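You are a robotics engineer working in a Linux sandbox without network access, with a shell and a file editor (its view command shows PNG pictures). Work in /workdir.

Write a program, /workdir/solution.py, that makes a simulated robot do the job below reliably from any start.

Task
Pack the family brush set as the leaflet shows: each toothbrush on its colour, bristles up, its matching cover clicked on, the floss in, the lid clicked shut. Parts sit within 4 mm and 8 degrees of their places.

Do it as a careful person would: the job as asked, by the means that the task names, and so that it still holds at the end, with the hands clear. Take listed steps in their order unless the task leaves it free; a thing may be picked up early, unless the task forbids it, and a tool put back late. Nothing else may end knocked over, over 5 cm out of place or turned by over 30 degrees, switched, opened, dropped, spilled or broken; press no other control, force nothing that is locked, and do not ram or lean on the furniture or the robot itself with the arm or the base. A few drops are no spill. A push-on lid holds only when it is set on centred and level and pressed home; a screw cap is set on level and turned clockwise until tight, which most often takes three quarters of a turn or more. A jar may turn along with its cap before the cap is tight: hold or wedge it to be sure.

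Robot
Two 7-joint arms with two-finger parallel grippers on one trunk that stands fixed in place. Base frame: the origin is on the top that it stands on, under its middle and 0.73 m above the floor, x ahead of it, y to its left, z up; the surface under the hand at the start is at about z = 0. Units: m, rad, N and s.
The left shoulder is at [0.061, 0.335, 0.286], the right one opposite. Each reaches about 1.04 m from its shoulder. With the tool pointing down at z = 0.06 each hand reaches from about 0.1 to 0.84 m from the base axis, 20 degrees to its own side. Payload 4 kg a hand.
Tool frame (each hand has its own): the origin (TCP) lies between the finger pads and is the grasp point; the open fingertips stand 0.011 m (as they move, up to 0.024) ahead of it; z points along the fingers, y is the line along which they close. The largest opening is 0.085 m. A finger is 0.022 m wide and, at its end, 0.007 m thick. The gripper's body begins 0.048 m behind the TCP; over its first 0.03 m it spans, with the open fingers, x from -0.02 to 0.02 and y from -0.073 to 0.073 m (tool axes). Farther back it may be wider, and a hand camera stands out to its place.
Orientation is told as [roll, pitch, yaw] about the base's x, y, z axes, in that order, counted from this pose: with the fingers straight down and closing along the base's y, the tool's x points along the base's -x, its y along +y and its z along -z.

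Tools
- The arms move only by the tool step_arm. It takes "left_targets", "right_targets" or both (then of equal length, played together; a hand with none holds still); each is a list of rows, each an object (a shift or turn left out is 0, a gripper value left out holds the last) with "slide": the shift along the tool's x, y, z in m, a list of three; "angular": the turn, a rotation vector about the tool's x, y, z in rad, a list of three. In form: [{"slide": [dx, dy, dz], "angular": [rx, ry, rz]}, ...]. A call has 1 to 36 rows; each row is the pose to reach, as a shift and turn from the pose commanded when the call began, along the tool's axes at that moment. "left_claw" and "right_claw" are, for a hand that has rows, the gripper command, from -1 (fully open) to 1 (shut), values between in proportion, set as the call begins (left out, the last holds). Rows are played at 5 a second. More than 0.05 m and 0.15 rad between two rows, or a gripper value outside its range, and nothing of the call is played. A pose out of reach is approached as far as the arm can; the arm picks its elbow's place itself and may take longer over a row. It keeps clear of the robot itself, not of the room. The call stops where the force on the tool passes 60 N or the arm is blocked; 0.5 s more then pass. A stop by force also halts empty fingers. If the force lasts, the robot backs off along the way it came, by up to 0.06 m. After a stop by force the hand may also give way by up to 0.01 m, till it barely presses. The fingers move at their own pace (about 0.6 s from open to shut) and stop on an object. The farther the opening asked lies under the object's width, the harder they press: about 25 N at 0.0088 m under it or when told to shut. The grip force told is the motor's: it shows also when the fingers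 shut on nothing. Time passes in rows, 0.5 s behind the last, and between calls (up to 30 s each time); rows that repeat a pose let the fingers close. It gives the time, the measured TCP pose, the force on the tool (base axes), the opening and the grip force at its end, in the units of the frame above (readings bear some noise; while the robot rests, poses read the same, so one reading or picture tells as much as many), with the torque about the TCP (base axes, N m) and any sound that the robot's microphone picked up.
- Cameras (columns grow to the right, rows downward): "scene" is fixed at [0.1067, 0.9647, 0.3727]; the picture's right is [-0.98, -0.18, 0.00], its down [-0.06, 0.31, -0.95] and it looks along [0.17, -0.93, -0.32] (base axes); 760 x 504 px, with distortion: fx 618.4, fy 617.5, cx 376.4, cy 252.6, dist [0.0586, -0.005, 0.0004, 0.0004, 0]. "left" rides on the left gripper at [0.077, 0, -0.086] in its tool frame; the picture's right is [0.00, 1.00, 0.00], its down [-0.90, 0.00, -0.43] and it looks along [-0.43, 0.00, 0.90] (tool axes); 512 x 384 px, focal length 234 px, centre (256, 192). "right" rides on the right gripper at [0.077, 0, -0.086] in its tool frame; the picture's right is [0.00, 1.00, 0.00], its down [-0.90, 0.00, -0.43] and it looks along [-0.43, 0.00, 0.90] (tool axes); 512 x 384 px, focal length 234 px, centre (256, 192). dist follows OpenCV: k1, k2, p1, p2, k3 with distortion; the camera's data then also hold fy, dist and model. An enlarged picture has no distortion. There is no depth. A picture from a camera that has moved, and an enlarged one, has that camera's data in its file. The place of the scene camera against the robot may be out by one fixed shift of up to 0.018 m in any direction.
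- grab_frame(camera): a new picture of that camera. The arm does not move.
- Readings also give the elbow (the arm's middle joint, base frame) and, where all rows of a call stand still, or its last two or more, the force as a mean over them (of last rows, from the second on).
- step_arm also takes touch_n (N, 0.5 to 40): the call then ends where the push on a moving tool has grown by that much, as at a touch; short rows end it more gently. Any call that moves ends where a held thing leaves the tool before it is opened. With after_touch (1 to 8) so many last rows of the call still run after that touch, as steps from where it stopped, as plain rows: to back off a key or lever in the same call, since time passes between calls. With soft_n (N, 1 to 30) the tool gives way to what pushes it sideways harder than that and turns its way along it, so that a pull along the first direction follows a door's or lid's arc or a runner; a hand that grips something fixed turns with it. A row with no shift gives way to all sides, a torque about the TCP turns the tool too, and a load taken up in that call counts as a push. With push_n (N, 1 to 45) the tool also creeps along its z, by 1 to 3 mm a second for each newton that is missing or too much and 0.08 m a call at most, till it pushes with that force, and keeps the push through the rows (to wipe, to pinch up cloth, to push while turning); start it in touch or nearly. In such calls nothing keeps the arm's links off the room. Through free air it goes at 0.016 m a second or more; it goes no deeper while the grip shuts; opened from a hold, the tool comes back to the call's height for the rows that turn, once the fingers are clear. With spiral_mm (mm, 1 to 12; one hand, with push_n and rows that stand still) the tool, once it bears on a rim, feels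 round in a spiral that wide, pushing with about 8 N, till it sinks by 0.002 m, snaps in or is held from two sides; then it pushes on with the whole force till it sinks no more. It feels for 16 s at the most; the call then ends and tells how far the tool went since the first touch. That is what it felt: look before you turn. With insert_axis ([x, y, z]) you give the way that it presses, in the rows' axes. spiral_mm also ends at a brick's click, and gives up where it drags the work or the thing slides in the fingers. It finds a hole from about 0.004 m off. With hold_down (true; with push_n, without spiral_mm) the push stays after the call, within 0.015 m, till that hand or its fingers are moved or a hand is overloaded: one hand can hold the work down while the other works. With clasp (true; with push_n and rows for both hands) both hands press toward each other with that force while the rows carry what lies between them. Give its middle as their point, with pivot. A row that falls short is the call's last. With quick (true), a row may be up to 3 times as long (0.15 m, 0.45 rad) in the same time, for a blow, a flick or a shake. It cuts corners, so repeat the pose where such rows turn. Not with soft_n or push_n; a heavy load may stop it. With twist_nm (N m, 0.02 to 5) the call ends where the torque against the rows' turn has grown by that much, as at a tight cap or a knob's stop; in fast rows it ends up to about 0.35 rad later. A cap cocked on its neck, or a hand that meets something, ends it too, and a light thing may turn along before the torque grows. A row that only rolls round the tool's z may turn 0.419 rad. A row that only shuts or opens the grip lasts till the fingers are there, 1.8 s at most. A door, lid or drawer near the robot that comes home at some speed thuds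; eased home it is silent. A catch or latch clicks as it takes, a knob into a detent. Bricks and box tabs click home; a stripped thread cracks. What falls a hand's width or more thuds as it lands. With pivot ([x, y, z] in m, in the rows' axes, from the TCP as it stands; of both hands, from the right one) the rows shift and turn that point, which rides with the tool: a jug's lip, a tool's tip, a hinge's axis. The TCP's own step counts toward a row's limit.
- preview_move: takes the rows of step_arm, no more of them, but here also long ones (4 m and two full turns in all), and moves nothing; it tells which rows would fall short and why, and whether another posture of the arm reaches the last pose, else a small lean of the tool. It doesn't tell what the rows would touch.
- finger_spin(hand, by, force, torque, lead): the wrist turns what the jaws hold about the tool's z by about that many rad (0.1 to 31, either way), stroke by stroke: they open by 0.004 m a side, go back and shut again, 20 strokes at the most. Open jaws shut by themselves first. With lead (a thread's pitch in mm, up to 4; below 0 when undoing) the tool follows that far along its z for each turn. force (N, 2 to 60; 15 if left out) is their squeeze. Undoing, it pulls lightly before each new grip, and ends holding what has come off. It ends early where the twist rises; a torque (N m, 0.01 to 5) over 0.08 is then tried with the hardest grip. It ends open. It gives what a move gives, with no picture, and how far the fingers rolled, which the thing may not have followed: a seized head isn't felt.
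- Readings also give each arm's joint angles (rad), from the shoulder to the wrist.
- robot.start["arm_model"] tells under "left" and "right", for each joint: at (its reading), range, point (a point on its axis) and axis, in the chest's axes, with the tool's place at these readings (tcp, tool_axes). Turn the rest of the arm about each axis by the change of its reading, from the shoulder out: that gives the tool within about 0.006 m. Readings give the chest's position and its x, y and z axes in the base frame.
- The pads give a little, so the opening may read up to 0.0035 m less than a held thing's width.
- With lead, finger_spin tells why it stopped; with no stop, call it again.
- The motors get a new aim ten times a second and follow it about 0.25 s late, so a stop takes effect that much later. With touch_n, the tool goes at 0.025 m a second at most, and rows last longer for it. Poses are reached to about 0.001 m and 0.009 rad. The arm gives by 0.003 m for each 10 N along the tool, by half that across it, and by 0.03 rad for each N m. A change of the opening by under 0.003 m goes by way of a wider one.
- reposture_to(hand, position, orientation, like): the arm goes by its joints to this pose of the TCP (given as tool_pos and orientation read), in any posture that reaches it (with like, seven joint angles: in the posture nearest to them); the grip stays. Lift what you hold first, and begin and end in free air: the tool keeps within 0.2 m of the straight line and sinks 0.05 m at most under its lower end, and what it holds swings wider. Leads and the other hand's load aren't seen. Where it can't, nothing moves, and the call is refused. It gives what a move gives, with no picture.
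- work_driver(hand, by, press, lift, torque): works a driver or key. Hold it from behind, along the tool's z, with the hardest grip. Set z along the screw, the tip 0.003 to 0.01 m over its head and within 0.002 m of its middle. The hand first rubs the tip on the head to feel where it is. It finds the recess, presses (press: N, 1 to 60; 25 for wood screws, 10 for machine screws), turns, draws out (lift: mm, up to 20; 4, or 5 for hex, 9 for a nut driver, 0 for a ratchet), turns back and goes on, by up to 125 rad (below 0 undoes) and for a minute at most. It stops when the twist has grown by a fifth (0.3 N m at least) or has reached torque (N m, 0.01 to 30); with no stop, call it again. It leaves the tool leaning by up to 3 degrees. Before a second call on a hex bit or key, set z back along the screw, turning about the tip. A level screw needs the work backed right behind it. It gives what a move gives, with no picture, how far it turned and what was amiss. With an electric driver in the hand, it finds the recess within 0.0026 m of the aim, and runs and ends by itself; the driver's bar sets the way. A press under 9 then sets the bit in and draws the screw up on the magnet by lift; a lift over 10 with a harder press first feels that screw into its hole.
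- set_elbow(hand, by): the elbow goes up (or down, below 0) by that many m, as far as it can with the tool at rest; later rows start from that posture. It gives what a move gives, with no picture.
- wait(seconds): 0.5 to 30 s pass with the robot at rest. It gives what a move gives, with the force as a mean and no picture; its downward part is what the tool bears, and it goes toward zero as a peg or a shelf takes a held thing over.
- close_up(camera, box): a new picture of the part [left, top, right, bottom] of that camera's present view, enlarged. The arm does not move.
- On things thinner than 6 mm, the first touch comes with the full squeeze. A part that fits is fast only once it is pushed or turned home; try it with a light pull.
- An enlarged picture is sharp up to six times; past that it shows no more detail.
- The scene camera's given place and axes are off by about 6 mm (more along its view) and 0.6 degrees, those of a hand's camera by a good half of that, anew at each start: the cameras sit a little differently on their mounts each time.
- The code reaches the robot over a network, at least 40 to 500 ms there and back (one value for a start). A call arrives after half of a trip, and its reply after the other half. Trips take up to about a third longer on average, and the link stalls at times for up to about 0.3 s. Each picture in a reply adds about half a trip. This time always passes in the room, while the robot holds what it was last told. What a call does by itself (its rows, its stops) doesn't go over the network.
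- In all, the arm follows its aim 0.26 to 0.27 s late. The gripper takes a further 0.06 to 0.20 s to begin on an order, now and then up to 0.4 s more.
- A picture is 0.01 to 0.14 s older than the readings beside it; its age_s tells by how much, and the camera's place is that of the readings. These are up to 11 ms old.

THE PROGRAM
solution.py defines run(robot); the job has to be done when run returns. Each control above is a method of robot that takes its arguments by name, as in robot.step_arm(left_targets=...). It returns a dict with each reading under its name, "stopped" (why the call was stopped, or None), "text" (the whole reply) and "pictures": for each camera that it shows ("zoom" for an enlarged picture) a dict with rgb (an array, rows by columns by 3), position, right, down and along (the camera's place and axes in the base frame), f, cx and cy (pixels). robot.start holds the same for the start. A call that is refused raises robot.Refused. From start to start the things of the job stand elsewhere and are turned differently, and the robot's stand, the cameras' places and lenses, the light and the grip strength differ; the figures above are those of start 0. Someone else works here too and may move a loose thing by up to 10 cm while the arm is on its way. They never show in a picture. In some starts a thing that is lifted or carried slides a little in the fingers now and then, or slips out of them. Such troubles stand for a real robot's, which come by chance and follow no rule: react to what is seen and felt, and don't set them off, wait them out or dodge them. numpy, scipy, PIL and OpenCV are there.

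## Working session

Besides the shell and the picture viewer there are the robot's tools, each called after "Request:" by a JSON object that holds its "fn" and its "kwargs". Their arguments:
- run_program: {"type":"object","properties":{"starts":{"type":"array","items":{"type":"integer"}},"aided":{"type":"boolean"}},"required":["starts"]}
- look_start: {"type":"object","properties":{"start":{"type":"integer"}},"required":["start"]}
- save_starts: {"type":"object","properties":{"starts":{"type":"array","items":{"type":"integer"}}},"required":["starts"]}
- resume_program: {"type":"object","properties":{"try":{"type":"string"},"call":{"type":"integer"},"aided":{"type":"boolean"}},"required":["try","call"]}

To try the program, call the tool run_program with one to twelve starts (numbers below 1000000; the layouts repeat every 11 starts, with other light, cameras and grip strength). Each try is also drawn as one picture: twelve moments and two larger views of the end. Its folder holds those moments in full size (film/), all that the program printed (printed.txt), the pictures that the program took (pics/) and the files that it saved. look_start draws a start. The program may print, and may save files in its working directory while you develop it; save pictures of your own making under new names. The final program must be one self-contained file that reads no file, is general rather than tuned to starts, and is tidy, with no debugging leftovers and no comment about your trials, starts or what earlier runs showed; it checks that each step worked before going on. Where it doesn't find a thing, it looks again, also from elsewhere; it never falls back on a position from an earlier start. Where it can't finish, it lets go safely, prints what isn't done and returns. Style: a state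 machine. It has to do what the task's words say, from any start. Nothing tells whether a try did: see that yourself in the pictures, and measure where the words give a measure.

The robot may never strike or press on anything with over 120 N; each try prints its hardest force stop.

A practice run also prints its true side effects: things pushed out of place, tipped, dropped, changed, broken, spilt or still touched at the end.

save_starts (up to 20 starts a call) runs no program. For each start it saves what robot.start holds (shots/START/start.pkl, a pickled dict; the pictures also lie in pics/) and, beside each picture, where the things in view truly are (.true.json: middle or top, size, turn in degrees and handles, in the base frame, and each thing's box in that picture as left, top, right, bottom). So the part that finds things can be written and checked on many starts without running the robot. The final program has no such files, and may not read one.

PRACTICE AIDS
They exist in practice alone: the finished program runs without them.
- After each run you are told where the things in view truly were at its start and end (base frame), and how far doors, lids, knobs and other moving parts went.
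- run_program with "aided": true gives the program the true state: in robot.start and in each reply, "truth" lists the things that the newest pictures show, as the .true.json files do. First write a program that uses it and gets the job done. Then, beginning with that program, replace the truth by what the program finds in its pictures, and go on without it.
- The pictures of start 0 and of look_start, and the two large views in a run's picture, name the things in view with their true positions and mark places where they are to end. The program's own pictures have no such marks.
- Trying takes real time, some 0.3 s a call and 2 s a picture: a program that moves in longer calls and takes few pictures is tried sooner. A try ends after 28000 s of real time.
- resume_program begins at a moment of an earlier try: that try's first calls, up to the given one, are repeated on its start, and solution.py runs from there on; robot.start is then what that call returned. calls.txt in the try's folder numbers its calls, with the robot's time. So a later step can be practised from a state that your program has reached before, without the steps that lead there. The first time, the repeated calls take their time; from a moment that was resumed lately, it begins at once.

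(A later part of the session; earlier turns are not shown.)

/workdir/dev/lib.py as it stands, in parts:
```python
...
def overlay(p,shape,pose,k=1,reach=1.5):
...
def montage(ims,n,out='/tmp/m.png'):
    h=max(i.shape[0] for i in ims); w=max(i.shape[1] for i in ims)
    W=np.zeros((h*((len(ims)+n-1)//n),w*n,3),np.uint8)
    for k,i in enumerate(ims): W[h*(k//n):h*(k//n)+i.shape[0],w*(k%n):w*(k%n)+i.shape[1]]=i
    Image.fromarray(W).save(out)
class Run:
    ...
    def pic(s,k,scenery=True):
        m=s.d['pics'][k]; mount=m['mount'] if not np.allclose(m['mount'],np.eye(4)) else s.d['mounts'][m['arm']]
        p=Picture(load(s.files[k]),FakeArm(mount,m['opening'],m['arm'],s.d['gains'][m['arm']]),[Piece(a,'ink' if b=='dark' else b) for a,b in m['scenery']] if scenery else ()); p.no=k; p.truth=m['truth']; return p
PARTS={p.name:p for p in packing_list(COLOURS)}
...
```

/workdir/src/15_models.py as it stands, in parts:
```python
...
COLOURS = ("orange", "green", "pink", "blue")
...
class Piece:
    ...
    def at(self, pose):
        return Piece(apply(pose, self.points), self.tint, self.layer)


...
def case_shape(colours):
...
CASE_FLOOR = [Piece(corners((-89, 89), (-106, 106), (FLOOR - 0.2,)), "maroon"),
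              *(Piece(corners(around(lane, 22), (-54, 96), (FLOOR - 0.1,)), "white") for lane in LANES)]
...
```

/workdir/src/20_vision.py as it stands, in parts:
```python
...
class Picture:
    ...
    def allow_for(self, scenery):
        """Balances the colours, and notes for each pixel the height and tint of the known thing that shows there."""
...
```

```bash
cd /workdir; sed -n '/^PICK orange brush/,$p' runs/016_start0/debug.txt | cut -c1-200 | head -150
```

```text
PICK orange brush call 181 t 222
   plan True left cost 1.4 grip [ 1.4  0.  17.4] z [0.15, 0.0, -0.99] x [-0.99, 0.0, -0.15] w 12 open 28 SEAT
   pick orange brush pics [47] [-0.2  0.1  0. ] rot [ 0. -0.  0.] share 0.92/304 TRUE [315. 429.  26.] yaw -90.0 tilt 0
      feel [315.  430.6  43.6]
      step 187 [314.9 430.   43.9] F [-0.5 -0.2  0.5] w 27.9  
      step 188 [315.1 430.   44.1] F [-0.1 -0.1  0. ] w 12.0  
SEAT orange brush call 189 t 234
!! Could not put it in its place and press it home (orange brush): stopped in row 9 (left hand): the held thing left the tool; the commanded pose is now the measured one
RECOVER orange brush call 191 t 237
      step 192 [273.8 265.3  67.9] F [-0.4  0.1  0.1] w 5.7  
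SEARCH orange brush call 193 t 240
   examine orange brush pics [48, 49, 50] [304.8 358.6  24.6] yaw -88.8 tilt 10.1 share 0.49/326 TRUE [305. 372.  26.] yaw -90.0 tilt 8
   examine orange brush pics [53, 54, 55] [304.4 372.7  27.4] yaw 90.4 tilt 7.4 share 0.92/743 TRUE [305. 372.  26.] yaw -90.0 tilt 8
PICK orange brush call 222 t 264
   plan True right cost 1.3 grip [ 1.4  0.  17.4] z [0.15, -0.0, -0.99] x [0.99, -0.0, 0.15] w 12 open 28 SEAT
   pick orange brush pics [56] [-0.7 -0.5  0.1] rot [-0. -0. -0.] share 0.86/221 TRUE [305. 372.  26.] yaw -90.0 tilt 8
      feel [305.2 371.6  45.5]
      step 231 [305.6 371.7  45.9] F [-0.2  0.4 -0.1] w 27.5  
      step 232 [305.7 371.7  46.1] F [ 0.1 -0.3  0.1] w 11.8  
SEAT orange brush call 233 t 287
   look_in_hand orange brush pics [57] [-0.6  0.1 -2.1] rot [ 0.   0.5 -0.1] share 0.96/92 
   look_in_hand orange brush pics [57] [0.9 0.2 0.4] rot [ 0.1  5.3 -0.3] share 0.85/85 
   look_in_hand orange brush pics [57] [-1.1  0.1 -1.5] rot [ 0.   0.1 -0.1] share 0.93/90 
      feel [248.3 171.8  46.7]
      step 239 [248.6 171.8  46.9] F [-0.4 -0.2  0.6] w 11.8  
      press 
      step 240 [248.3 171.9  45.8] F [-0.5 -0.3  0.2] w 11.8  
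      step 241 [248.4 172.1  45.4] F [-0.1 -0.2  1. ] w 11.8  
      step 242 [248.5 171.3  45. ] F [-0.3  0.9  3.7] w 11.8  
      step 243 [248.5 171.3  45. ] F [-0.4  0.6  4.2] w 11.8  
      step 244 [248.5 171.3  45. ] F [-0.5  0.3  4.6] w 11.8  
      step 245 [248.4 170.9  44.8] F [ 1.2  0.1 -0.2] w 17.6  
VERIFY orange brush call 246 t 306
   verify case pics [58, 59, 60] [-0.   0.  -0.1] rot [ 0. -0.  0.] share 0.94/1804 
   verify orange brush pics [58, 59, 60] seat[-1.7 -0.4  0. ] rot [ 0.  -0.   0.1] share 0.86/471 TRUE [249. 168.  26.] yaw -90.0 tilt 0
PICK green brush call 256 t 313
   plan True right cost 1.4 grip [-2.1  0.  18.2] z [0.3, -0.0, -0.96] x [0.96, -0.0, 0.3] w 12 open 28 SEAT
   pick green brush pics [61] [-1.5 -0.7 -0. ] rot [ 0. -0.  0.] share 0.85/227 TRUE [215. 429.  26.] yaw -90.0 tilt 0
      feel [214.9 426.8  45.1]
      step 262 [214.1 426.4  45.9] F [ 0.2 -0.6  0. ] w 28.8  
      step 263 [214.1 426.4  46.3] F [-0.9 -0.8  0. ] w 11.9  
SEAT green brush call 264 t 324
   look_in_hand green brush pics [62] [ 0.8  0.2 -1.5] rot [ 0.   0.8 -0.1] share 0.95/83 
   look_in_hand green brush pics [62] [ 2.5  0.2 -0.4] rot [ 0.   3.8 -0.1] share 0.95/79 
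   look_in_hand green brush pics [62] [ 0.5  0.2 -1.2] rot [ 0.   0.4 -0.1] share 0.95/84 
      feel [278.5 167.2  46.8]
      step 270 [278.7 166.9  47.3] F [-1.   0.3 -1.1] w 11.9  
      press 
      step 271 [278.9 166.9  46.9] F [0.2 0.2 2.3] w 11.9  
      step 272 [278.8 166.9  46.1] F [ 0.  -0.4  3.9] w 11.9  
      step 273 [278.8 166.9  46.1] F [-0.7  0.2  3.5] w 11.9  
      step 274 [278.9 167.   46.1] F [ 0.  -1.5  6.4] w 11.9  
      step 275 [278.9 167.   46.1] F [0.9 0.  2.5] w 11.9  
      step 276 [278.8 166.5  44.5] F [0.4 0.4 0.8] w 17.4  
VERIFY green brush call 277 t 342
   verify case pics [63, 64, 65] [-0.   0.1 -0.2] rot [ 0. -0.  0.] share 0.94/1693 
   verify green brush pics [63, 64, 65] seat[-0.3 -0.6 -0.4] rot [0. 0. 0.] share 0.85/464 TRUE [279. 170.  26.] yaw -90.0 tilt 0
PICK pink brush call 287 t 350
   plan True left cost 0.3 grip [ 5.  0. 16.] z [0.0, 0.0, -1.0] x [-1.0, 0.0, 0.0] w 12 open 28 SEAT
   pick pink brush pics [66] [ 0.1 -0.1  0. ] rot [0. 0. 0.] share 0.90/296 TRUE [365. 429.  26.] yaw -90.0 tilt 0
      feel [365.2 433.8  42.5]
      step 296 [365.  433.5  43.2] F [-0.2 -0.6  0.3] w 28.0  
      step 297 [365.  433.5  43.3] F [-0.3 -0.6  0.4] w 11.8  
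SEAT pink brush call 298 t 370
   look_in_hand pink brush pics [67] [ 0.2  0.1 -0.7] rot [-0.   0.4 -0.1] share 0.84/252 
   look_in_hand pink brush pics [67] [ 0.2  0.1 -0.7] rot [-0.   0.4 -0.1] share 0.84/251 
   look_in_hand pink brush pics [67] [ 0.2  0.1 -0.6] rot [ 0.   0.5 -0.1] share 0.85/253 
      feel [307.9 174.   44. ]
      step 304 [308.2 174.6  44.2] F [-0.4  0.3  1.4] w 11.8  
      press 
      step 305 [308.2 174.2  43.9] F [ 0.2 -0.1  2.3] w 11.8  
      step 306 [308.2 173.7  43.4] F [-0.3  1.9  4.2] w 11.8  
      step 307 [308.1 174.9  43.9] F [-0.8  0.2  1.4] w 11.8  
      step 308 [308.2 174.7  42.7] F [-0.5 -0.1 -0.2] w 17.1  
VERIFY pink brush call 309 t 386
   verify case pics [68, 69, 70] [-0.8  0.1  0. ] rot [-0. -0. -0.] share 0.94/1348 
   verify orange brush pics [68, 69, 70] seat[-1.3  1.4  0.3] rot [-0. -0. -0.] share 0.79/424 TRUE [247. 169.  26.] yaw -90.0 tilt 0
   verify pink brush pics [68, 69, 70] seat[0.2 0.4 0.2] rot [-0. -0.  0.] share 0.81/436 TRUE [308. 170.  26.] yaw -90.0 tilt 0
PICK blue brush call 319 t 394
   plan True left cost 1.8 grip [12.1  0.  22.2] z [-0.3, 0.0, -0.96] x [-0.96, 0.0, 0.3] w 12 open 28 SEAT
   pick blue brush pics [71] [ 0.   0.1 -0. ] rot [ 0.  0. -0.] share 0.91/245 TRUE [265. 429.  26.] yaw -90.0 tilt 0
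      feel [264.9 441.1  48.7]
      step 325 [264.1 441.2  48.5] F [ 1.   1.1 -1. ] w 27.8  
      step 326 [264.2 441.6  48.8] F [ 0.3 -0.1  1.1] w 12.0  
SEAT blue brush call 327 t 406
   look_in_hand blue brush pics [72] [-0.6  0.2 -1. ] rot [-0.1  1.1 -0.3] share 0.81/182 
   look_in_hand blue brush pics [72] [-0.7  0.2 -0.9] rot [-0.1  0.9 -0.3] share 0.81/182 
   look_in_hand blue brush pics [72] [-0.5  0.2 -1.1] rot [-0.1  1.4 -0.3] share 0.81/180 
      feel [338.2 181.6  50.8]
      step 333 [337.7 181.9  50.2] F [-0.4  0.5 -0.3] w 12.0  
      press 
      step 334 [338.1 181.8  50.1] F [-1.  -0.3  1. ] w 12.0  
      step 335 [338.2 181.6  49.7] F [-0.2  0.   1.7] w 12.0  
      step 336 [338.1 181.6  48.5] F [-0.5  0.   2. ] w 12.0  
      step 337 [338.1 181.5  48.5] F [-1.1  0.3  5.1] w 12.0  
      step 338 [337.9 181.4  48.5] F [0.  0.4 3.6] w 12.0  
      step 339 [337.9 182.5  47.5] F [-0.2 -0.4  0.7] w 17.0  
VERIFY blue brush call 340 t 424
   verify case pics [73, 74, 75] [-0.4 -0.   0.1] rot [-0.   0.  -0.1] share 0.95/1325 
   verify orange brush pics [73, 74, 75] seat[-1.3  0.9  0.7] rot [-0.  -0.  -0.1] share 0.78/433 TRUE [247. 169.  26.] yaw -90.0 tilt 0
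   verify blue brush pics [73, 74, 75] seat[ 0.1 -0.1  0.3] rot [-0.   0.  -0.1] share 0.80/436 TRUE [338. 170.  26.] yaw -90.0 tilt 0
PICK orange cover call 350 t 432
   plan True left cost 1.2 grip [11.2  0.  19.3] z [-0.5, 0.0, -0.87] x [-0.87, 0.0, 0.5] w 19 open 35 aside [369.6  10.8  22.1] yaw 0.0 tilt 15.0
   pick orange cover pics [76] [-0.2  0.   0.1] rot [0. 0. 0.] share 1.00/109 TRUE [164.  23.  15.] yaw 177.0 tilt 28
      feel [164.5  22.1  37.3]
      step 356 [164.5  22.3  37.9] F [-0.4  0.   0.6] w 34.8  
      step 357 [164.4  22.3  37.8] F [ 0.1  0.8 -0.3] w 19.2  
SET_ASIDE orange cover call 358 t 447
      feel [375.7   9.9  43.5]
      step 361 [374.3   8.3  43.6] F [0.2 0.4 0.9] w 19.1  
      step 362 [374.5   8.4  43.5] F [-0.2  0.   0.9] w 24.5  
SEARCH orange cover call 363 t 456
   examine orange cover pics [77, 78, 79] [367.7   9.   17.2] yaw 0.6 tilt 0.0 share 0.93/323 TRUE [369.   8.  17.] yaw -179.0 tilt 0
PICK orange cover call 373 t 463
   plan True left cost 0.0 grip [ 0.   0.  23.3] z [0.0, 0.0, -1.0] x [-1.0, 0.0, 0.0] w 19 open 35 SEAT
   pick orange cover pics [80] [-0.1  0.  -0. ] rot [0.  0.  0.1] share 0.96/112 TRUE [369.   8.  17.] yaw -179.0 tilt 0
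      feel [367.8   8.   40.7]
      step 379 [366.9   6.8  40.6] F [0.1 0.6 0.3] w 35.2  
      step 380 [366.8   6.7  40.7] F [ 0.  -0.2 -0.4] w 19.0  
SEAT orange cover call 381 t 473
   look_at_brush orange brush pics [81] [-0.1 -0.   0. ] rot [-0.  0.  0.] share 0.99/138 
   look_in_hand orange cover pics [82] [ 2.1  0.1 -0.1] rot [ 0.   0.4 -0. ] share 0.94/48 
   look_in_hand orange cover pics [82] [ 2.4  0.1 -0.3] rot [-0. -1. -0.] share 0.98/47 
   look_in_hand orange cover pics [82] [1.9 0.1 0. ] rot [ 0.   1.4 -0.1] share 0.94/48 
      feel [247.4  89.6  53.3]
      step 388 [247.6  89.1  53.3] F [ 0.5 -0.2  0.7] w 19.0  
      press 
      step 389 [247.7  89.   53. ] F [ 0.2 -0.4  2.5] w 19.0  
      step 390 [247.7  89.1  52.9] F [-0.2  0.1  3.2] w 19.0  
      step 391 [247.6  88.8  52.6] F [0.9 0.1 5.8] w 19.0  
      step 392 [247.7  88.6  52.2] F [-0.1  0.   8. ] w 19.0  
      step 393 [247.7  88.5  51.6] F [-1.3 -0.4  9.7] w 19.0  snap
      step 394 [247.   88.7  51.7] F [0.1 1.8 0.9] w 19.0  
      step 395 [246.9  88.7  51.6] F [-0.9  1.   0.5] w 24.4  
VERIFY orange cover call 396 t 494
   verify case pics [83, 84, 85] [-0.5 -0.1  0. ] rot [ 0.  -0.  -0.1] share 0.96/1290 
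   verify orange brush pics [83, 84, 85] seat[-2.7  1.1  0.6] rot [-0.   0.  -0.1] share 0.89/252 TRUE [247. 167.  26.] yaw -90.0 tilt 0
   verify pink brush pics [83, 84, 85] seat[-0.   0.2  0.4] rot [-0. -0. -0.] share 0.80/438 TRUE [308. 170.  26.] yaw -90.0 tilt 0
   verify blue brush pics [83, 84, 85] seat[-0.   0.2  0.2] rot [-0.  -0.  -0.2] share 0.77/456 TRUE [338. 170.  26.] yaw -90.0 tilt 0
   verify orange cover pics [83, 84, 85] seat[-2.8  1.4 -1.1] rot [-0.   0.  -0.7] share 0.87/118 TRUE [247.  90.  28.] yaw -91.0 tilt 0
SEARCH orange brush call 406 t 502
   examine orange brush pics [86, 87, 88] [246.  210.2  22.3] yaw -90.2 tilt 164.8 share 0.58/320 TRUE [247. 167.  26.] yaw -90.0 tilt 0
   examine orange brush pics [91, 92, 93] [245.9 211.   23. ] yaw -90.1 tilt 164.6 share 0.83/230 TRUE [247. 167.  26.] yaw -90.0 tilt 0
PICK orange brush call 433 t 524
!! Could not take it (orange brush): no grip reaches it
RECOVER orange brush call 433 t 524
      step 434 [305.3  81.7 169.2] F [-0.2  0.4  0.6] w 85.1  
SEARCH orange brush call 435 t 528
   examine orange brush pics [94, 95, 96] seat[-2.4  1.3 -3.5] rot [-166.4    0.2    0. ] share 0.57/373 TRUE [247. 167.  26.] yaw -90.0 tilt 0
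   examine orange brush pics [99, 100, 101] [245.9 209.9  24.1] yaw -90.1 tilt 161.9 share 0.77/264 TRUE [247. 167.  26.] yaw -90.0 tilt 0
```

```bash
cd /workdir; sed -n '/^PICK orange cover/,$p' runs/016_start1/debug.txt | grep -v "verify case" | cut -c1-170 | head -60; echo ======; sed -n '/^PICK pink brush/,$p' runs/016_start3/debug.txt | cut -c1-250 | head -24; head -5 runs/016_start3/calls.txt; cat runs/016_start3/pics/$(ls runs/016_start3/pics | grep json | sed -n 30p) | tr -d ' \n' | cut -c1-600
```

```text
PICK orange cover call 340 t 385
   plan True left cost 0.0 grip [ 0.   0.  23.3] z [0.0, 0.0, -1.0] x [-1.0, 0.0, 0.0] w 19 open 35 SEAT
   pick orange cover pics [73] [-0.  -0.3 -0. ] rot [0. 0. 0.] share 0.97/111 TRUE [428. 422.  17.] yaw 103.0 tilt 0
      feel [428.2 421.7  40.1]
      step 347 [428.1 421.9  38.9] F [-0.4  1.1  1.5] w 35.7  
      step 348 [428.4 421.6  39. ] F [ 0.1 -0.6 -1.6] w 18.7  
SEAT orange cover call 349 t 402
   look_at_brush orange brush pics [74] [ 0.2 -0.1  0. ] rot [0. 0. 0.] share 0.94/144 
   look_in_hand orange cover pics [75] [ 0.1 -0.2 -0.6] rot [ 0.  -0.1 -0. ] share 0.94/49 
   look_in_hand orange cover pics [75] [ 0.2 -0.1 -0.7] rot [ 0.  -1.1  0. ] share 0.91/47 
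   look_in_hand orange cover pics [75] [-0.2 -0.1 -0.5] rot [ 0.   0.8 -0. ] share 0.92/48 
      feel [247.5  90.9  53.6]
      step 358 [248.2  91.1  53. ] F [-0.1 -0.2  1.6] w 18.7  
      press 
      step 359 [248.2  91.1  52.9] F [-0.1 -0.4  2. ] w 18.7  
      step 360 [248.3  91.1  52.9] F [-0.1  0.3  2.8] w 18.7  
      step 361 [248.4  90.9  52.6] F [-0.3  0.7  8.9] w 18.7  
      step 362 [248.5  90.6  52.6] F [-1.5 -0.3  9.1] w 18.7  
      step 363 [247.8  90.3  51.6] F [0.9 0.8 9.3] w 18.7  snap
      step 364 [247.5  90.5  51.8] F [ 0.4 -0.7  4. ] w 18.7  
      step 365 [247.3  90.7  51.5] F [-0.6  0.2  0.6] w 24.4  
VERIFY orange cover call 366 t 427
   verify orange brush pics [76, 77, 78] seat[-2.6  1.   0.2] rot [ 0.  -0.   0.2] share 0.93/240 TRUE [247. 167.  26.] yaw -90.0 tilt 0
   verify blue brush pics [76, 77, 78] seat[ 0.1  0.9 -0. ] rot [ 0. -0. -0.] share 0.76/434 TRUE [337. 170.  26.] yaw -90.0 tilt 0
   verify orange cover pics [76, 77, 78] seat[-2.7  0.6 -1. ] rot [ 0.  -0.   0.1] share 0.94/115 TRUE [248.  91.  28.] yaw -90.0 tilt 0
PICK green cover call 378 t 438
   plan True right cost 1.3 grip [ 0.   0.  23.3] z [0.0, 0.0, -1.0] x [-1.0, 0.0, 0.0] w 19 open 24 SEAT
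   pick green cover pics [79] [ 0.2 -1.2 -0. ] rot [0.  0.  0.1] share 0.94/112 TRUE [281. 304.  17.] yaw -176.0 tilt 0
      feel [282.2 304.1  40.5]
      step 387 [284.1 304.7  40.1] F [0.1 0.3 0.2] w 24.0  
      step 388 [283.9 305.4  40.6] F [0.2 0.5 0.9] w 18.7  
SEAT green cover call 389 t 460
   look_at_brush green brush pics [80] [1.4 0.2 0. ] rot [0. 0. 0.] share 0.95/135 
   look_in_hand green cover pics [81] [ 2.6  0.  -1. ] rot [ 0.   0.6 -0. ] share 0.97/63 
   look_in_hand green cover pics [81] [ 2.8  0.  -1.3] rot [-0.  0. -0.] share 0.97/62 
   look_in_hand green cover pics [81] [ 2.3  0.  -0.7] rot [ 0.   1.1 -0. ] share 0.95/62 
      feel [277.5  94.9  53.8]
      step 396 [278.   95.8  53.1] F [-0.3  0.4  1. ] w 18.7  
      press 
      step 397 [278.1  95.9  52.9] F [0.1 1.1 2.2] w 18.7  
      step 398 [278.1  95.9  52.9] F [0.3 0.1 3.2] w 18.7  
      step 399 [278.1  96.1  52.7] F [1.  0.  5.2] w 18.7  
      step 400 [278.   96.2  52.6] F [ 0.7 -0.2  5.8] w 18.7  
      step 401 [277.9  96.3  52.4] F [ 0.4 -1.3  8.7] w 18.7  
      step 402 [278.1  96.2  51.5] F [ 1.1 -1.4  9. ] w 18.7  snap
      step 403 [278.2  96.4  51.7] F [-0.1 -0.9  5. ] w 18.7  
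      step 404 [277.8  96.3  52.5] F [0.6 0.6 1.7] w 24.6  
VERIFY green cover call 405 t 482
   verify orange brush pics [82, 83, 84] seat[-2.7  1.2 -0.4] rot [ 0.   0.  -0.5] share 0.89/248 TRUE [247. 167.  26.] yaw -90.0 tilt 0
   verify orange cover pics [82, 83, 84] seat[-2.8  1.8 -1.3] rot [ 0.  -0.  -0.7] share 0.80/137 TRUE [246.  90.  28.] yaw -91.0 tilt 0
   verify green cover pics [82, 83, 84] seat[-0.1 -1.4 -1. ] rot [-0.   0.  -0.2] share 0.92/140 TRUE [277.  93.  28.] yaw -90.0 tilt 0
SEARCH orange cover call 416 t 490
   examine orange cover pics [85, 86, 87] seat[ 2.7 -1.7 -0.9] rot [-0.   0.  -0.6] share 0.86/218 TRUE [246.  90.  28.] yaw -91.0 tilt 0
PICK orange cover call 426 t 498
   plan True right cost 1.0 grip [ 0.   0.  23.3] z [0.0, 0.0, -1.0] x [-1.0, 0.0, 0.0] w 19 open 24 SEAT
   pick orange cover pics [88] [-0.3 -0.  -0. ] rot [-0.   0.  -0.2] share 0.97/73 TRUE [246.  90.  28.] yaw -91.0 tilt 0
      feel [246.6  90.7  51.1]
      step 432 [247.8  89.7  52.3] F [-1.   0.   2.5] w 24.2  
      step 433 [247.9  89.7  52. ] F [0.3 0.  2.8] w 19.1  
SEAT orange cover call 434 t 507
======
PICK pink brush call 362 t 420
      SHORT the right arm fell short by 21 mm and 0.11 rad from [ 336.5 -134.5  147.4] yaw 120.3 tilt 170.4 to [ 200. -635.  320.] yaw -65.5 tilt 180.0 at [ 203.2 -616.   312.9] yaw -59.1 tilt 179.8 26 rows q [-3.05, -0.35, -1.52, 1.78, -0.35, 1.39, 
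!! Could not take it (pink brush): the right arm fell short by 21 mm and 0.11 rad
RECOVER pink brush call 366 t 430
      step 367 [ 203.5 -615.8  313.5] F [-0.4  0.  -0.2] w 84.9  
PICK pink brush call 368 t 432
      preview 370 ['right_targets'] (row 1: joint 1 at its end (1 is at the shoulder); short by 0.02 m and 0.087 rad; another posture of the arm reaches the
      preview 371 ['right_targets'] (row 2: joint 1 at its end (1 is at the shoulder); short by 0.011 m and 0.0 rad; another posture of the arm reaches the 
      preview 372 ['right_targets'] (row 1: joint 1 at its end (1 is at the shoulder); short by 0.014 m and 0.087 rad; another posture of the arm reaches th
      preview 373 ['right_targets'] (row 2: joint 1 at its end (1 is at the shoulder); short by 0.02 m and 0.017 rad; another posture of the arm reaches the
      preview 374 ['right_targets'] (row 2: joint 1 at its end (1 is at the shoulder); short by 0.012 m and 0.07 rad; another posture of the arm reaches the
      preview 375 ['right_targets'] (row 3: joint 1 at its end (1 is at the shoulder); short by 0.018 m and 0.017 rad; another posture of the arm reaches th
      preview 376 ['right_targets'] (row 2: joint 1 at its end (1 is at the shoulder); short by 0.012 m and 0.07 rad; another posture of the arm reaches the
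      preview 377 ['right_targets'] (row 3: joint 1 at its end (1 is at the shoulder); short by 0.021 m and 0.0 rad; another posture of the arm reaches the 
      preview 378 ['right_targets'] (row 3: joint 1 at its end (1 is at the shoulder); short by 0.012 m and 0.07 rad; another posture of the arm reaches the
      preview 379 ['right_targets'] (row 4: joint 1 at its end (1 is at the shoulder); short by 0.022 m and 0.017 rad; another posture of the arm reaches th
      preview 380 ['right_targets'] (row 3: joint 1 at its end (1 is at the shoulder); short by 0.012 m and 0.07 rad; another posture of the arm reaches the
      preview 381 ['right_targets'] (row 4: joint 1 at its end (1 is at the shoulder); short by 0.029 m and 0.0 rad; another posture of the arm reaches the 
!! Could not take it (pink brush): the right arm has no free way
RECOVER pink brush call 381 t 434
      step 382 [ 203.2 -616.4  339.4] F [-0.4 -0.5 -0.2] w 84.9  
PICK pink brush call 383 t 438
      preview 385 ['right_targets'] (row 1: joint 1 at its end (1 is at the shoulder); short by 0.011 m and 0.035 rad; another posture of the arm reaches th
      preview 386 ['right_targets'] (row 2: joint 1 at its end (1 is at the shoulder); short by 0.024 m and 0.0 rad; another posture of the arm reaches the 
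1 0.1 s preview_move
2 5.2 s step_arm
3 8.2 s step_arm
4 10.2 s set_elbow
5 10.4 s preview_move
{"position":[0.2308,-0.1352,0.2338],"right":[0.6112,0.7915,0.0027],"down":[0.7619,-0.5892,0.269],"along":[0.2144,-0.1623,-0.9632],"f":395.9,"cx":78.0,"cy":325.5,"age_s":0.035}
```

```bash
cd /workdir; sed -n '/^PICK green brush/,$p' runs/016_start7/debug.txt | grep -v "verify case\|  step\|  press\|  feel" | cut -c1-175 | awk '!/look_in_hand/ || !s[$0~/look_in_hand/?$5 $4:""]++' | head -120
```

```text
PICK green brush call 222 t 233
      preview 223 ['right_targets'] (row 8: the arm would meet the robot's body; short by 0.009 m and 0.0 rad; another posture of the arm reaches the last p
   plan False right cost 2.5 grip [34.4  0.  17.4] z [0.15, -0.0, -0.99] x [0.99, -0.0, 0.15] w 12 open 28 SEAT
      preview 224 ['right_targets'] (row 8: the arm would meet the robot's body; short by 0.009 m and 0.0 rad; another posture of the arm reaches the last p
   plan False right cost 2.8 grip [34.4  0.  19.4] z [0.15, -0.0, -0.99] x [0.99, -0.0, 0.15] w 12 open 28 SEAT
      preview 225 ['right_targets'] (row 8: the arm would meet the robot's body; short by 0.009 m and 0.0 rad; another posture of the arm reaches the last p
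   plan False right cost 3.1 grip [34.4  0.  21.4] z [0.15, -0.0, -0.99] x [0.99, -0.0, 0.15] w 12 open 28 SEAT
      preview 226 ['right_targets'] (row 8: the arm would meet the robot's body; short by 0.009 m and 0.0 rad; another posture of the arm reaches the last p
   plan False right cost 4.3 grip [34.4  0.  21.4] z [0.15, -0.0, -0.99] x [0.99, -0.0, 0.15] w 12 open 28 aside [360.4 119.5  15.7] yaw 90.0 tilt 0.0
      preview 227 ['right_targets'] (row 8: the arm would meet the robot's body; short by 0.009 m and 0.0 rad; another posture of the arm reaches the last p
   plan False right cost 4.3 grip [34.4  0.  21.4] z [0.15, -0.0, -0.99] x [0.99, -0.0, 0.15] w 12 open 28 aside [360.4 159.5  15.7] yaw 90.0 tilt 0.0
      preview 228 ['right_targets'] (row 8: the arm would meet the robot's body; short by 0.009 m and 0.0 rad; another posture of the arm reaches the last p
   plan False right cost 4.3 grip [34.4  0.  21.4] z [0.15, -0.0, -0.99] x [0.99, -0.0, 0.15] w 12 open 28 aside [ 360.2 -160.5   15.7] yaw 90.0 tilt 0.0
      preview 229 ['right_targets'] (row 7: the arm would meet the robot's body; short by 0.009 m and 0.0 rad; another posture of the arm reaches the last p
   plan False right cost 4.3 grip [34.4  0.  21.4] z [0.15, -0.0, -0.99] x [0.99, -0.0, 0.15] w 12 open 28 aside [ 360.2 -160.5   15.7] yaw -90.0 tilt 0.0
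      preview 230 ['right_targets'] (row 8: the arm would meet the robot's body; short by 0.009 m and 0.0 rad; another posture of the arm reaches the last p
   plan False right cost 4.3 grip [34.4  0.  21.4] z [0.15, -0.0, -0.99] x [0.99, -0.0, 0.15] w 12 open 28 aside [360.4 199.5  15.7] yaw 90.0 tilt 0.0
      preview 231 ['right_targets'] (row 7: the arm would meet the robot's body; short by 0.009 m and 0.0 rad; another posture of the arm reaches the last p
   plan False right cost 4.5 grip [34.4  0.  21.4] z [0.15, -0.0, -0.99] x [0.99, -0.0, 0.15] w 12 open 28 aside [360.4 119.5  15.7] yaw -90.0 tilt 0.0
      preview 232 ['right_targets'] (row 7: the arm would meet the robot's body; short by 0.009 m and 0.0 rad; another posture of the arm reaches the last p
   plan False right cost 4.6 grip [34.4  0.  21.4] z [0.15, -0.0, -0.99] x [0.99, -0.0, 0.15] w 12 open 28 aside [360.4 159.5  15.7] yaw -90.0 tilt 0.0
      preview 233 ['right_targets'] (row 7: the arm would meet the robot's body; short by 0.009 m and 0.0 rad; another posture of the arm reaches the last p
   plan False right cost 4.7 grip [34.4  0.  21.4] z [0.15, -0.0, -0.99] x [0.99, -0.0, 0.15] w 12 open 28 aside [360.4 199.5  15.7] yaw -90.0 tilt 0.0
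   plan True left cost 5.9 grip [18.5  0.  20. ] z [-0.56, 0.0, -0.83] x [-0.83, 0.0, 0.56] w 12 open 28 aside [ 240.1 -240.4   18.7] yaw 0.0 tilt 0.0
   pick green brush pics [52] [ 0.3  0.2 -0. ] rot [ 0.  -0.   0.1] share 0.82/234 TRUE [165. 379.  26.] yaw -90.0 tilt 0
SET_ASIDE green brush call 244 t 255
SEARCH green brush call 250 t 272
   examine green brush pics [53, 54, 55] [ 240.1 -241.3   15.5] yaw -0.0 tilt 0.0 share 0.90/783 TRUE [ 241. -241.   16.] yaw 180.0 tilt 0
PICK green brush call 260 t 278
!! Could not take it (green brush): no grip reaches it
RECOVER green brush call 260 t 278
SEARCH green brush call 262 t 282
   examine green brush pics [56, 57, 58] [ 240.2 -241.1   16.1] yaw -0.0 tilt 0.0 share 0.90/793 TRUE [ 241. -241.   16.] yaw 180.0 tilt 0
PICK green brush call 272 t 287
   plan True left cost 0.9 grip [ 1.4  0.  21.4] z [0.15, 0.0, -0.99] x [-0.99, 0.0, -0.15] w 12 open 28 SEAT
   pick green brush pics [59] [-0.   0.5 -0. ] rot [-0.  0. -0.] share 0.91/293 TRUE [ 241. -241.   16.] yaw 180.0 tilt 0
SEAT green brush call 280 t 297
   look_in_hand green brush pics [60] [-0.9  0.2 -0.9] rot [ 0.   1.5 -0.1] share 0.90/255 
VERIFY green brush call 291 t 313
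   verify green brush pics [61, 62, 63] seat[-0.7 -1.1  0.3] rot [-0.   0.   0.2] share 0.87/461 TRUE [229. 119.  26.] yaw -90.0 tilt 0
PICK pink brush call 301 t 320
   plan True left cost 1.1 grip [16.  0. 16.] z [0.0, 0.0, -1.0] x [-1.0, 0.0, 0.0] w 12 open 28 SEAT
   pick pink brush pics [64] [0.4 0.4 0. ] rot [0. 0. 0.] share 0.93/310 TRUE [315. 379.  26.] yaw -90.0 tilt 0
SEAT pink brush call 309 t 330
   look_in_hand pink brush pics [65] [0.6 0.3 1.9] rot [ 0.   2.3 -0. ] share 0.85/212 
VERIFY pink brush call 322 t 348
   verify pink brush pics [66, 67, 68] seat[-0.6 -0.7  0.3] rot [-0.   0.   0.2] share 0.86/450 TRUE [259. 119.  26.] yaw -90.0 tilt 0
PICK blue brush call 332 t 355
   plan True right cost 1.8 grip [ 1.4  0.  21.4] z [0.15, -0.0, -0.99] x [0.99, -0.0, 0.15] w 12 open 28 SEAT
   pick blue brush pics [69] [ 0.3 -1.  -0. ] rot [ 0. -0. -0.] share 0.92/234 TRUE [215. 379.  26.] yaw -90.0 tilt 0
SEAT blue brush call 344 t 378
   look_in_hand blue brush pics [70] [ 2.8  0.2 -1.6] rot [-0.  3.  0.] share 0.91/90 
VERIFY blue brush call 355 t 393
   verify blue brush pics [71, 72, 73] seat[-1.9 -0.2 -0.1] rot [0. 0. 0.] share 0.82/467 TRUE [288. 118.  26.] yaw -90.0 tilt 0
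PICK orange cover call 366 t 400
   plan True left cost 0.3 grip [ 0.   0.  23.3] z [0.0, 0.0, -1.0] x [-1.0, 0.0, 0.0] w 19 open 35 SEAT
   pick orange cover pics [74] [ 0.4  0.3 -0. ] rot [-0.   0.  -0.1] share 0.96/112 TRUE [372. 456.  17.] yaw -44.0 tilt 0
SEAT orange cover call 377 t 417
   look_at_brush orange brush pics [75] [0.5 1.3 0. ] rot [-0.  0.  0.] share 0.99/138 
   look_in_hand orange cover pics [76] [ 0.   0.1 -0.3] rot [-0.   0.1  0. ] share 0.92/50 
VERIFY orange cover call 394 t 443
   verify orange brush pics [77, 78, 79] seat[-2.2 -0.  -0.2] rot [-0.  -0.  -0.2] share 0.95/196 TRUE [198. 118.  26.] yaw -90.0 tilt 0
   verify orange cover pics [77, 78, 79] seat[-2.2  0.2 -0.7] rot [ 0. -0.  0.] share 0.94/124 TRUE [198.  41.  28.] yaw 90.0 tilt 0
PICK green cover call 405 t 453
   plan True left cost 2.6 grip [ -0.  -18.5  18.5] z [0.0, 0.71, -0.71] x [-0.0, -0.71, -0.71] w 36 open 52 aside [359.3  39.9  17.3] yaw 0.0 tilt 0.0
   pick green cover pics [80] [0. 0. 0.] rot [0. 0. 0.] share 0.00/104 TRUE [430.  84.   7.] yaw -47.0 tilt 0
!! Could not take it (green cover): it is no longer where it was
RECOVER green cover call 409 t 459
SEARCH green cover call 411 t 462
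   examine green cover pics [81, 82, 83] [428.8  84.6   6.1] yaw 133.1 tilt 0.0 share 0.97/281 TRUE [430.  84.   7.] yaw -47.0 tilt 0
PICK green cover call 422 t 474
   plan True left cost 0.2 grip [ 2.4  0.  24.3] z [-0.1, 0.0, -1.0] x [-1.0, 0.0, 0.1] w 19 open 35 SEAT
   pick green cover pics [84] [0.5 0.3 0. ] rot [-0. -0.  0.] share 0.98/112 TRUE [430.  84.   7.] yaw -47.0 tilt 0
SEAT green cover call 430 t 483
   look_at_brush green brush pics [85] [0.3 0.1 0. ] rot [-0.  0.  0.] share 0.91/148 
   look_in_hand green cover pics [86] [-0.   0.1 -1. ] rot [-0.   0.4  0. ] share 1.00/35 
VERIFY green cover call 446 t 503
   verify orange brush pics [87, 88, 89] seat[-2.1 -0.1 -0.2] rot [-0.  -0.  -0.4] share 0.96/193 TRUE [198. 118.  26.] yaw -90.0 tilt 0
   verify orange cover pics [87, 88, 89] seat[-2.   0.5 -0.9] rot [-0.  -0.  -0.1] share 0.96/121 TRUE [198.  41.  28.] yaw 90.0 tilt 0
   verify green cover pics [87, 88, 89] seat[-0.6 -1.8 -0.9] rot [ 0.  -0.   0.2] share 0.93/152 TRUE [230.  42.  28.] yaw -90.0 tilt 0
PICK pink cover call 457 t 514
   plan True left cost 0.0 grip [ 0.   0.  23.3] z [0.0, 0.0, -1.0] x [1.0, -0.0, 0.0] w 19 open 35 SEAT
   pick pink cover pics [90] [-0.2 -0.  -0. ] rot [-0.  -0.   0.1] share 0.97/110 TRUE [359. -25.  17.] yaw 151.0 tilt 0
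SEAT pink cover call 465 t 526
   look_at_brush pink brush pics [91] [0.2 0.4 0. ] rot [0. 0. 0.] share 0.99/144 
   look_in_hand pink cover pics [92] [-0.5 -0.1 -0. ] rot [-0.   0.5 -0. ] share 0.96/46 
!! Could not put it in its place and press it home (pink cover): it has slid too far in the fingers
RECOVER pink cover call 469 t 530
VERIFY pink cover call 473 t 538
   verify orange brush pics [93, 94, 95] seat[-1.9  0.3 -0.9] rot [-0.  -0.  -0.5] share 0.98/192 TRUE [198. 118.  26.] yaw -90.0 tilt 0
   verify pink brush pics [93, 94, 95] seat[-1.1 -0.7  0.2] rot [-0.   0.   0.4] share 0.56/455 TRUE [259. 119.  26.] yaw -90.0 tilt 0
   verify orange cover pics [93, 94, 95] seat[-2.1  0.8 -1.1] rot [-0.  -0.  -0.2] share 0.93/124 TRUE [197.  41.  28.] yaw 90.0 tilt 0
SEARCH pink brush call 483 t 545
   examine pink brush pics [96, 97, 98] seat[-1.2 -0.7 -0. ] rot [0.  0.  0.4] share 0.57/491 TRUE [259. 119.  26.] yaw -90.0 tilt 0
   examine pink brush pics [101, 102, 103] seat[-0.6 -0.9 -3.3] rot [179.4   0.7  -0.2] share 0.57/369 TRUE [259. 119.  26.] yaw -90.0 tilt 0
   examine pink brush pics [104, 105, 106] [257.3 162.3  22.7] yaw -89.7 tilt 178.9 share 0.45/335 TRUE [259. 119.  26.] yaw -90.0 tilt 0
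   examine pink brush pics [107, 108, 109] seat[-0.9 -0.8  0.6] rot [-0.  -0.   0.4] share 0.59/490 TRUE [259. 119.  26.] yaw -90.0 tilt 0
   examine pink brush pics [110, 111, 112] seat[-9.2 -1.   2.6] rot [-0.  -0.   0.4] share 0.38/506 TRUE [259. 119.  26.] yaw -90.0 tilt 0
!! Could not find a part and measure how it lies (pink brush): it is nowhere to be seen
RECOVER pink brush call 578 t 636
SEARCH pink brush call 580 t 639
   examine pink brush pics [122, 123, 124] seat[-0.8 -0.9  0.5] rot [0.  0.  0.4] share 0.62/443 TRUE [259. 119.  26.] yaw -90.0 tilt 0
   examine pink brush pics [127, 128, 129] seat[-2.  -0.7 -3.7] rot [-175.4   -0.6   -0.5] share 0.56/331 TRUE [259. 119.  26.] yaw -90.0 tilt 0
   examine pink brush pics [130, 131, 132] seat[10.1 -1.2  2.3] rot [  1.1 175.5  -6.7] share 0.35/275 TRUE [259. 119.  26.] yaw -90.0 tilt 0
   examine pink brush pics [133, 134, 135] seat[-0.4 -0.5 -0.3] rot [0.  0.  0.3] share 0.87/191 TRUE [259. 119.  26.] yaw -90.0 tilt 0
SEARCH pink cover call 628 t 672
   examine pink cover pics [136, 137, 138] [259.2  68.3  30.5] yaw -89.2 tilt 0.0 share 0.93/264 TRUE [259.  68.  31.] yaw 90.0 tilt 5
PICK pink cover call 638 t 678
   plan True right cost 0.5 grip [-2.4  0.  26.3] z [0.1, 0.0, -1.0] x [-1.0, 0.0, -0.1] w 19 open 35 SEAT
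   pick pink cover pics [139] [-0.1  0.   0. ] rot [ 0.  -0.  -0.4] share 0.83/69 TRUE [259.  68.  31.] yaw 90.0 tilt 5
SEAT pink cover call 646 t 688
   look_at_brush pink brush pics [140] [-0.7  0.5  0. ] rot [-0.  0. -0.] share 0.89/122 
   look_in_hand pink cover pics [141] [ 1.1 -0.3 -0.1] rot [ 0.  -4.4  0. ] share 0.94/68 
VERIFY pink cover call 663 t 707
   verify blue brush pics [142, 143, 144] seat[-2.1  0.8 -0.2] rot [ 0.   0.  -0.1] share 0.81/478 TRUE [287. 118.  26.] yaw -90.0 tilt 0
   verify orange cover pics [142, 143, 144] seat[-1.6  1.4 -0.8] rot [ 0.  -0.  -0.2] share 0.75/132 TRUE [196.  41.  28.] yaw 90.0 tilt 0
   verify green cover pics [142, 143, 144] seat[-0.5  2.  -0.8] rot [ 0.   0.  -1.6] share 0.98/137 TRUE [226.  42.  28.] yaw -92.0 tilt 0
   verify pink cover pics [142, 143, 144] seat[ 0.8 -1.1 -0.8] rot [-0.  -0.  -0.5] share 0.83/139 TRUE [257.  42.  28.] yaw 89.0 tilt 0
PICK blue cover call 673 t 712
   plan True left cost 0.6 grip [-2.4  0.  24.3] z [0.1, 0.0, -1.0] x [-1.0, 0.0, -0.1] w 19 open 35 SEAT
```

```bash
cd /workdir; cat > /tmp/a.py <<'E'
from lib import *
ims=[]
for st,k,what in ((0,57,0),(0,67,0),(0,82,0),(1,81,0),(0,74,'blue brush'),(0,74,'orange brush')):
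    r=Run(16,st); p=r.pic(k)
    e=[e for e in r.log if k in e['pics'] and e['name']!='case' and (not what or e['name']==what)][0]
    if what:
        case=r.d['cases'][p.arm.name]; p.allow_for([q.at(case) for q in CASE_FLOOR+case_shape(COLOURS)])
    ims.append(overlay(p,PARTS[e['name']].shape,e['pose'],k=1))
montage(ims,3)
E
./py /tmp/a.py; sed -n '/^PICK floss/,$p' runs/016_start7/debug.txt | grep -v "verify [a-z]* [bc]" | cut -c1-175 | awk '!/look_in_hand/ || !s[$0~/look_in_hand/?$5 $4:""]++'
```

```text
PICK floss call 875 t 912
   plan True left cost 1.6 grip [-0.   3.1 20.4] z [0.0, -0.15, -0.99] x [-0.0, 0.99, -0.15] w 48 open 64 SEAT
   pick floss pics [194] [ 0.2 -0.4 -0. ] rot [ 0.  -0.  -0.1] share 0.97/190 TRUE [382. 339.  19.] yaw -115.0 tilt 0
      feel [384.6 337.5  38.6]
      step 884 [385.1 337.6  38.5] F [0.2 0.3 1.1] w 63.9  
      step 885 [385.2 337.8  38.4] F [-0.2  1.   0.1] w 48.2  
SEAT floss call 886 t 931
!! Could not put it in its place and press it home (floss): stopped in row 3 (left hand): the held thing left the tool; the commanded pose is now the measured one
RECOVER floss call 888 t 932
      step 889 [385.5 337.5  64.4] F [-0.1 -0.3  1.3] w 6.1  
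SEARCH floss call 890 t 934
   examine floss pics [195, 196, 197] [381.9 338.6  18.5] yaw -116.8 tilt 0.0 share 0.95/619 TRUE [383. 338.  19.] yaw -117.0 tilt 0
PICK floss call 900 t 941
   plan True left cost 1.6 grip [-0.   3.1 22.9] z [0.0, -0.15, -0.99] x [-0.0, 0.99, -0.15] w 48 open 64 SEAT
   pick floss pics [198] [ 0.1 -0.3 -0. ] rot [ 0.  -0.  -0.1] share 0.97/190 TRUE [383. 338.  19.] yaw -117.0 tilt 0
      feel [385.7 336.5  41.1]
      step 906 [385.6 336.7  42.1] F [-0.6  0.  -0.1] w 64.4  
      step 907 [385.7 336.6  42. ] F [-0.3 -0.1 -0.3] w 48.2  
SEAT floss call 908 t 951
   look_in_hand floss pics [199] [ 0.1 -0.3 -0.2] rot [-1.9 -0.   0. ] share 0.68/151 
      feel [166.5 120.3  47.4]
      step 914 [166.6 120.8  47.9] F [ 0.3 -0.2 -0.3] w 48.2  
      press 
      step 915 [166.4 120.7  46.8] F [0.1 0.  0.5] w 48.2  
      step 916 [166.5 120.6  46.6] F [-0.3  0.   2. ] w 48.2  
      step 917 [166.6 120.5  46.5] F [-0.8  0.6  6. ] w 48.2  
      step 918 [165.6 120.2  46.6] F [0.  0.7 0.5] w 48.2  
      step 919 [165.6 120.2  46.5] F [-0.2  0.  -0.5] w 53.9  
VERIFY floss call 920 t 966
   verify case pics [200, 201, 202] [-0.   0.1 -0.2] rot [ 0.   0.  -0.1] share 0.80/1080 
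   verify floss pics [200, 201, 202] seat[-0.2 -0.2  0.1] rot [ 0.   0.  -0.6] share 0.69/401 TRUE [163. 120.  23.] yaw -90.0 tilt 0
SEARCH orange brush call 930 t 973
   examine orange brush pics [203, 204, 205] seat[-1.3  0.2 -0.4] rot [ 0.  -0.  -0.7] share 0.96/225 TRUE [198. 118.  26.] yaw -91.0 tilt 0
SEARCH floss call 940 t 980
   examine floss pics [206, 207, 208] seat[-0.2 -0.1  0.1] rot [-0.  -0.  -0.5] share 0.80/625 TRUE [163. 120.  23.] yaw -90.0 tilt 0
PICK lid call 951 t 994
   plan True left cost 0.2 grip [ 2.4 -0.  19.9] z [-0.1, 0.0, -1.0] x [1.0, -0.0, -0.1] w 16 open 32 SEAT
   pick lid pics [209] [ 0.2 -0.5  0. ] rot [ 0.   0.  -0.1] share 0.96/128 TRUE [ 193. -116.   32.] yaw -169.0 tilt 0
      feel [ 195.4 -115.8   65.5]
      step 958 [ 195.7 -115.8   65.8] F [ 0.1 -0.7  0.2] w 31.7  
      step 959 [ 195.7 -115.8   66. ] F [ 0.6 -0.1  0.4] w 15.8  
SEAT lid call 960 t 1008
   look_in_hand lid pics [210] [ 0.6 -0.1 -0.4] rot [-0.   0.4 -0. ] share 0.90/39 
      feel [225.7 118.   72.1]
      step 967 [226.2 118.   73. ] F [-0.6 -0.3 -0.1] w 15.8  
      press 
      step 968 [226.2 118.1  72.6] F [-0.6 -0.8  0.7] w 15.8  
      step 969 [225.4 117.9  72. ] F [ 0.2 -0.7  3.6] w 15.8  
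      step 970 [225.3 117.8  71.6] F [-1.2 -1.   4.9] w 15.8  
      step 971 [225.5 117.8  71.2] F [-0.6 -0.2  8.2] w 15.8  
      step 972 [225.5 117.8  71.2] F [-0.8  0.7  8.5] w 15.8  
      step 973 [225.7 117.8  71. ] F [-0.6 -0.2 10.8] w 15.8  
      step 974 [225.7 117.2  70.2] F [-1.7 -1.5 11.4] w 15.8  snap
      step 975 [225.6 118.   70.3] F [-0.2 -1.3  3.9] w 15.8  
      step 976 [225.5 118.1  70.2] F [ 0.2 -0.6  0.9] w 21.0  
VERIFY lid call 977 t 1032
SEARCH lid call 977 t 1032
   examine lid pics [211, 212, 213] seat[ 0.7  0.  -1.3] rot [ 0.  -0.  -0.1] share 0.87/330 TRUE [225. 121.  36.] yaw 90.0 tilt 0
FINISH lid call 987 t 1039
!! The set is packed and the lid has clicked shut.
calls 993 pics 214 clock 1049.7 real 1359
```

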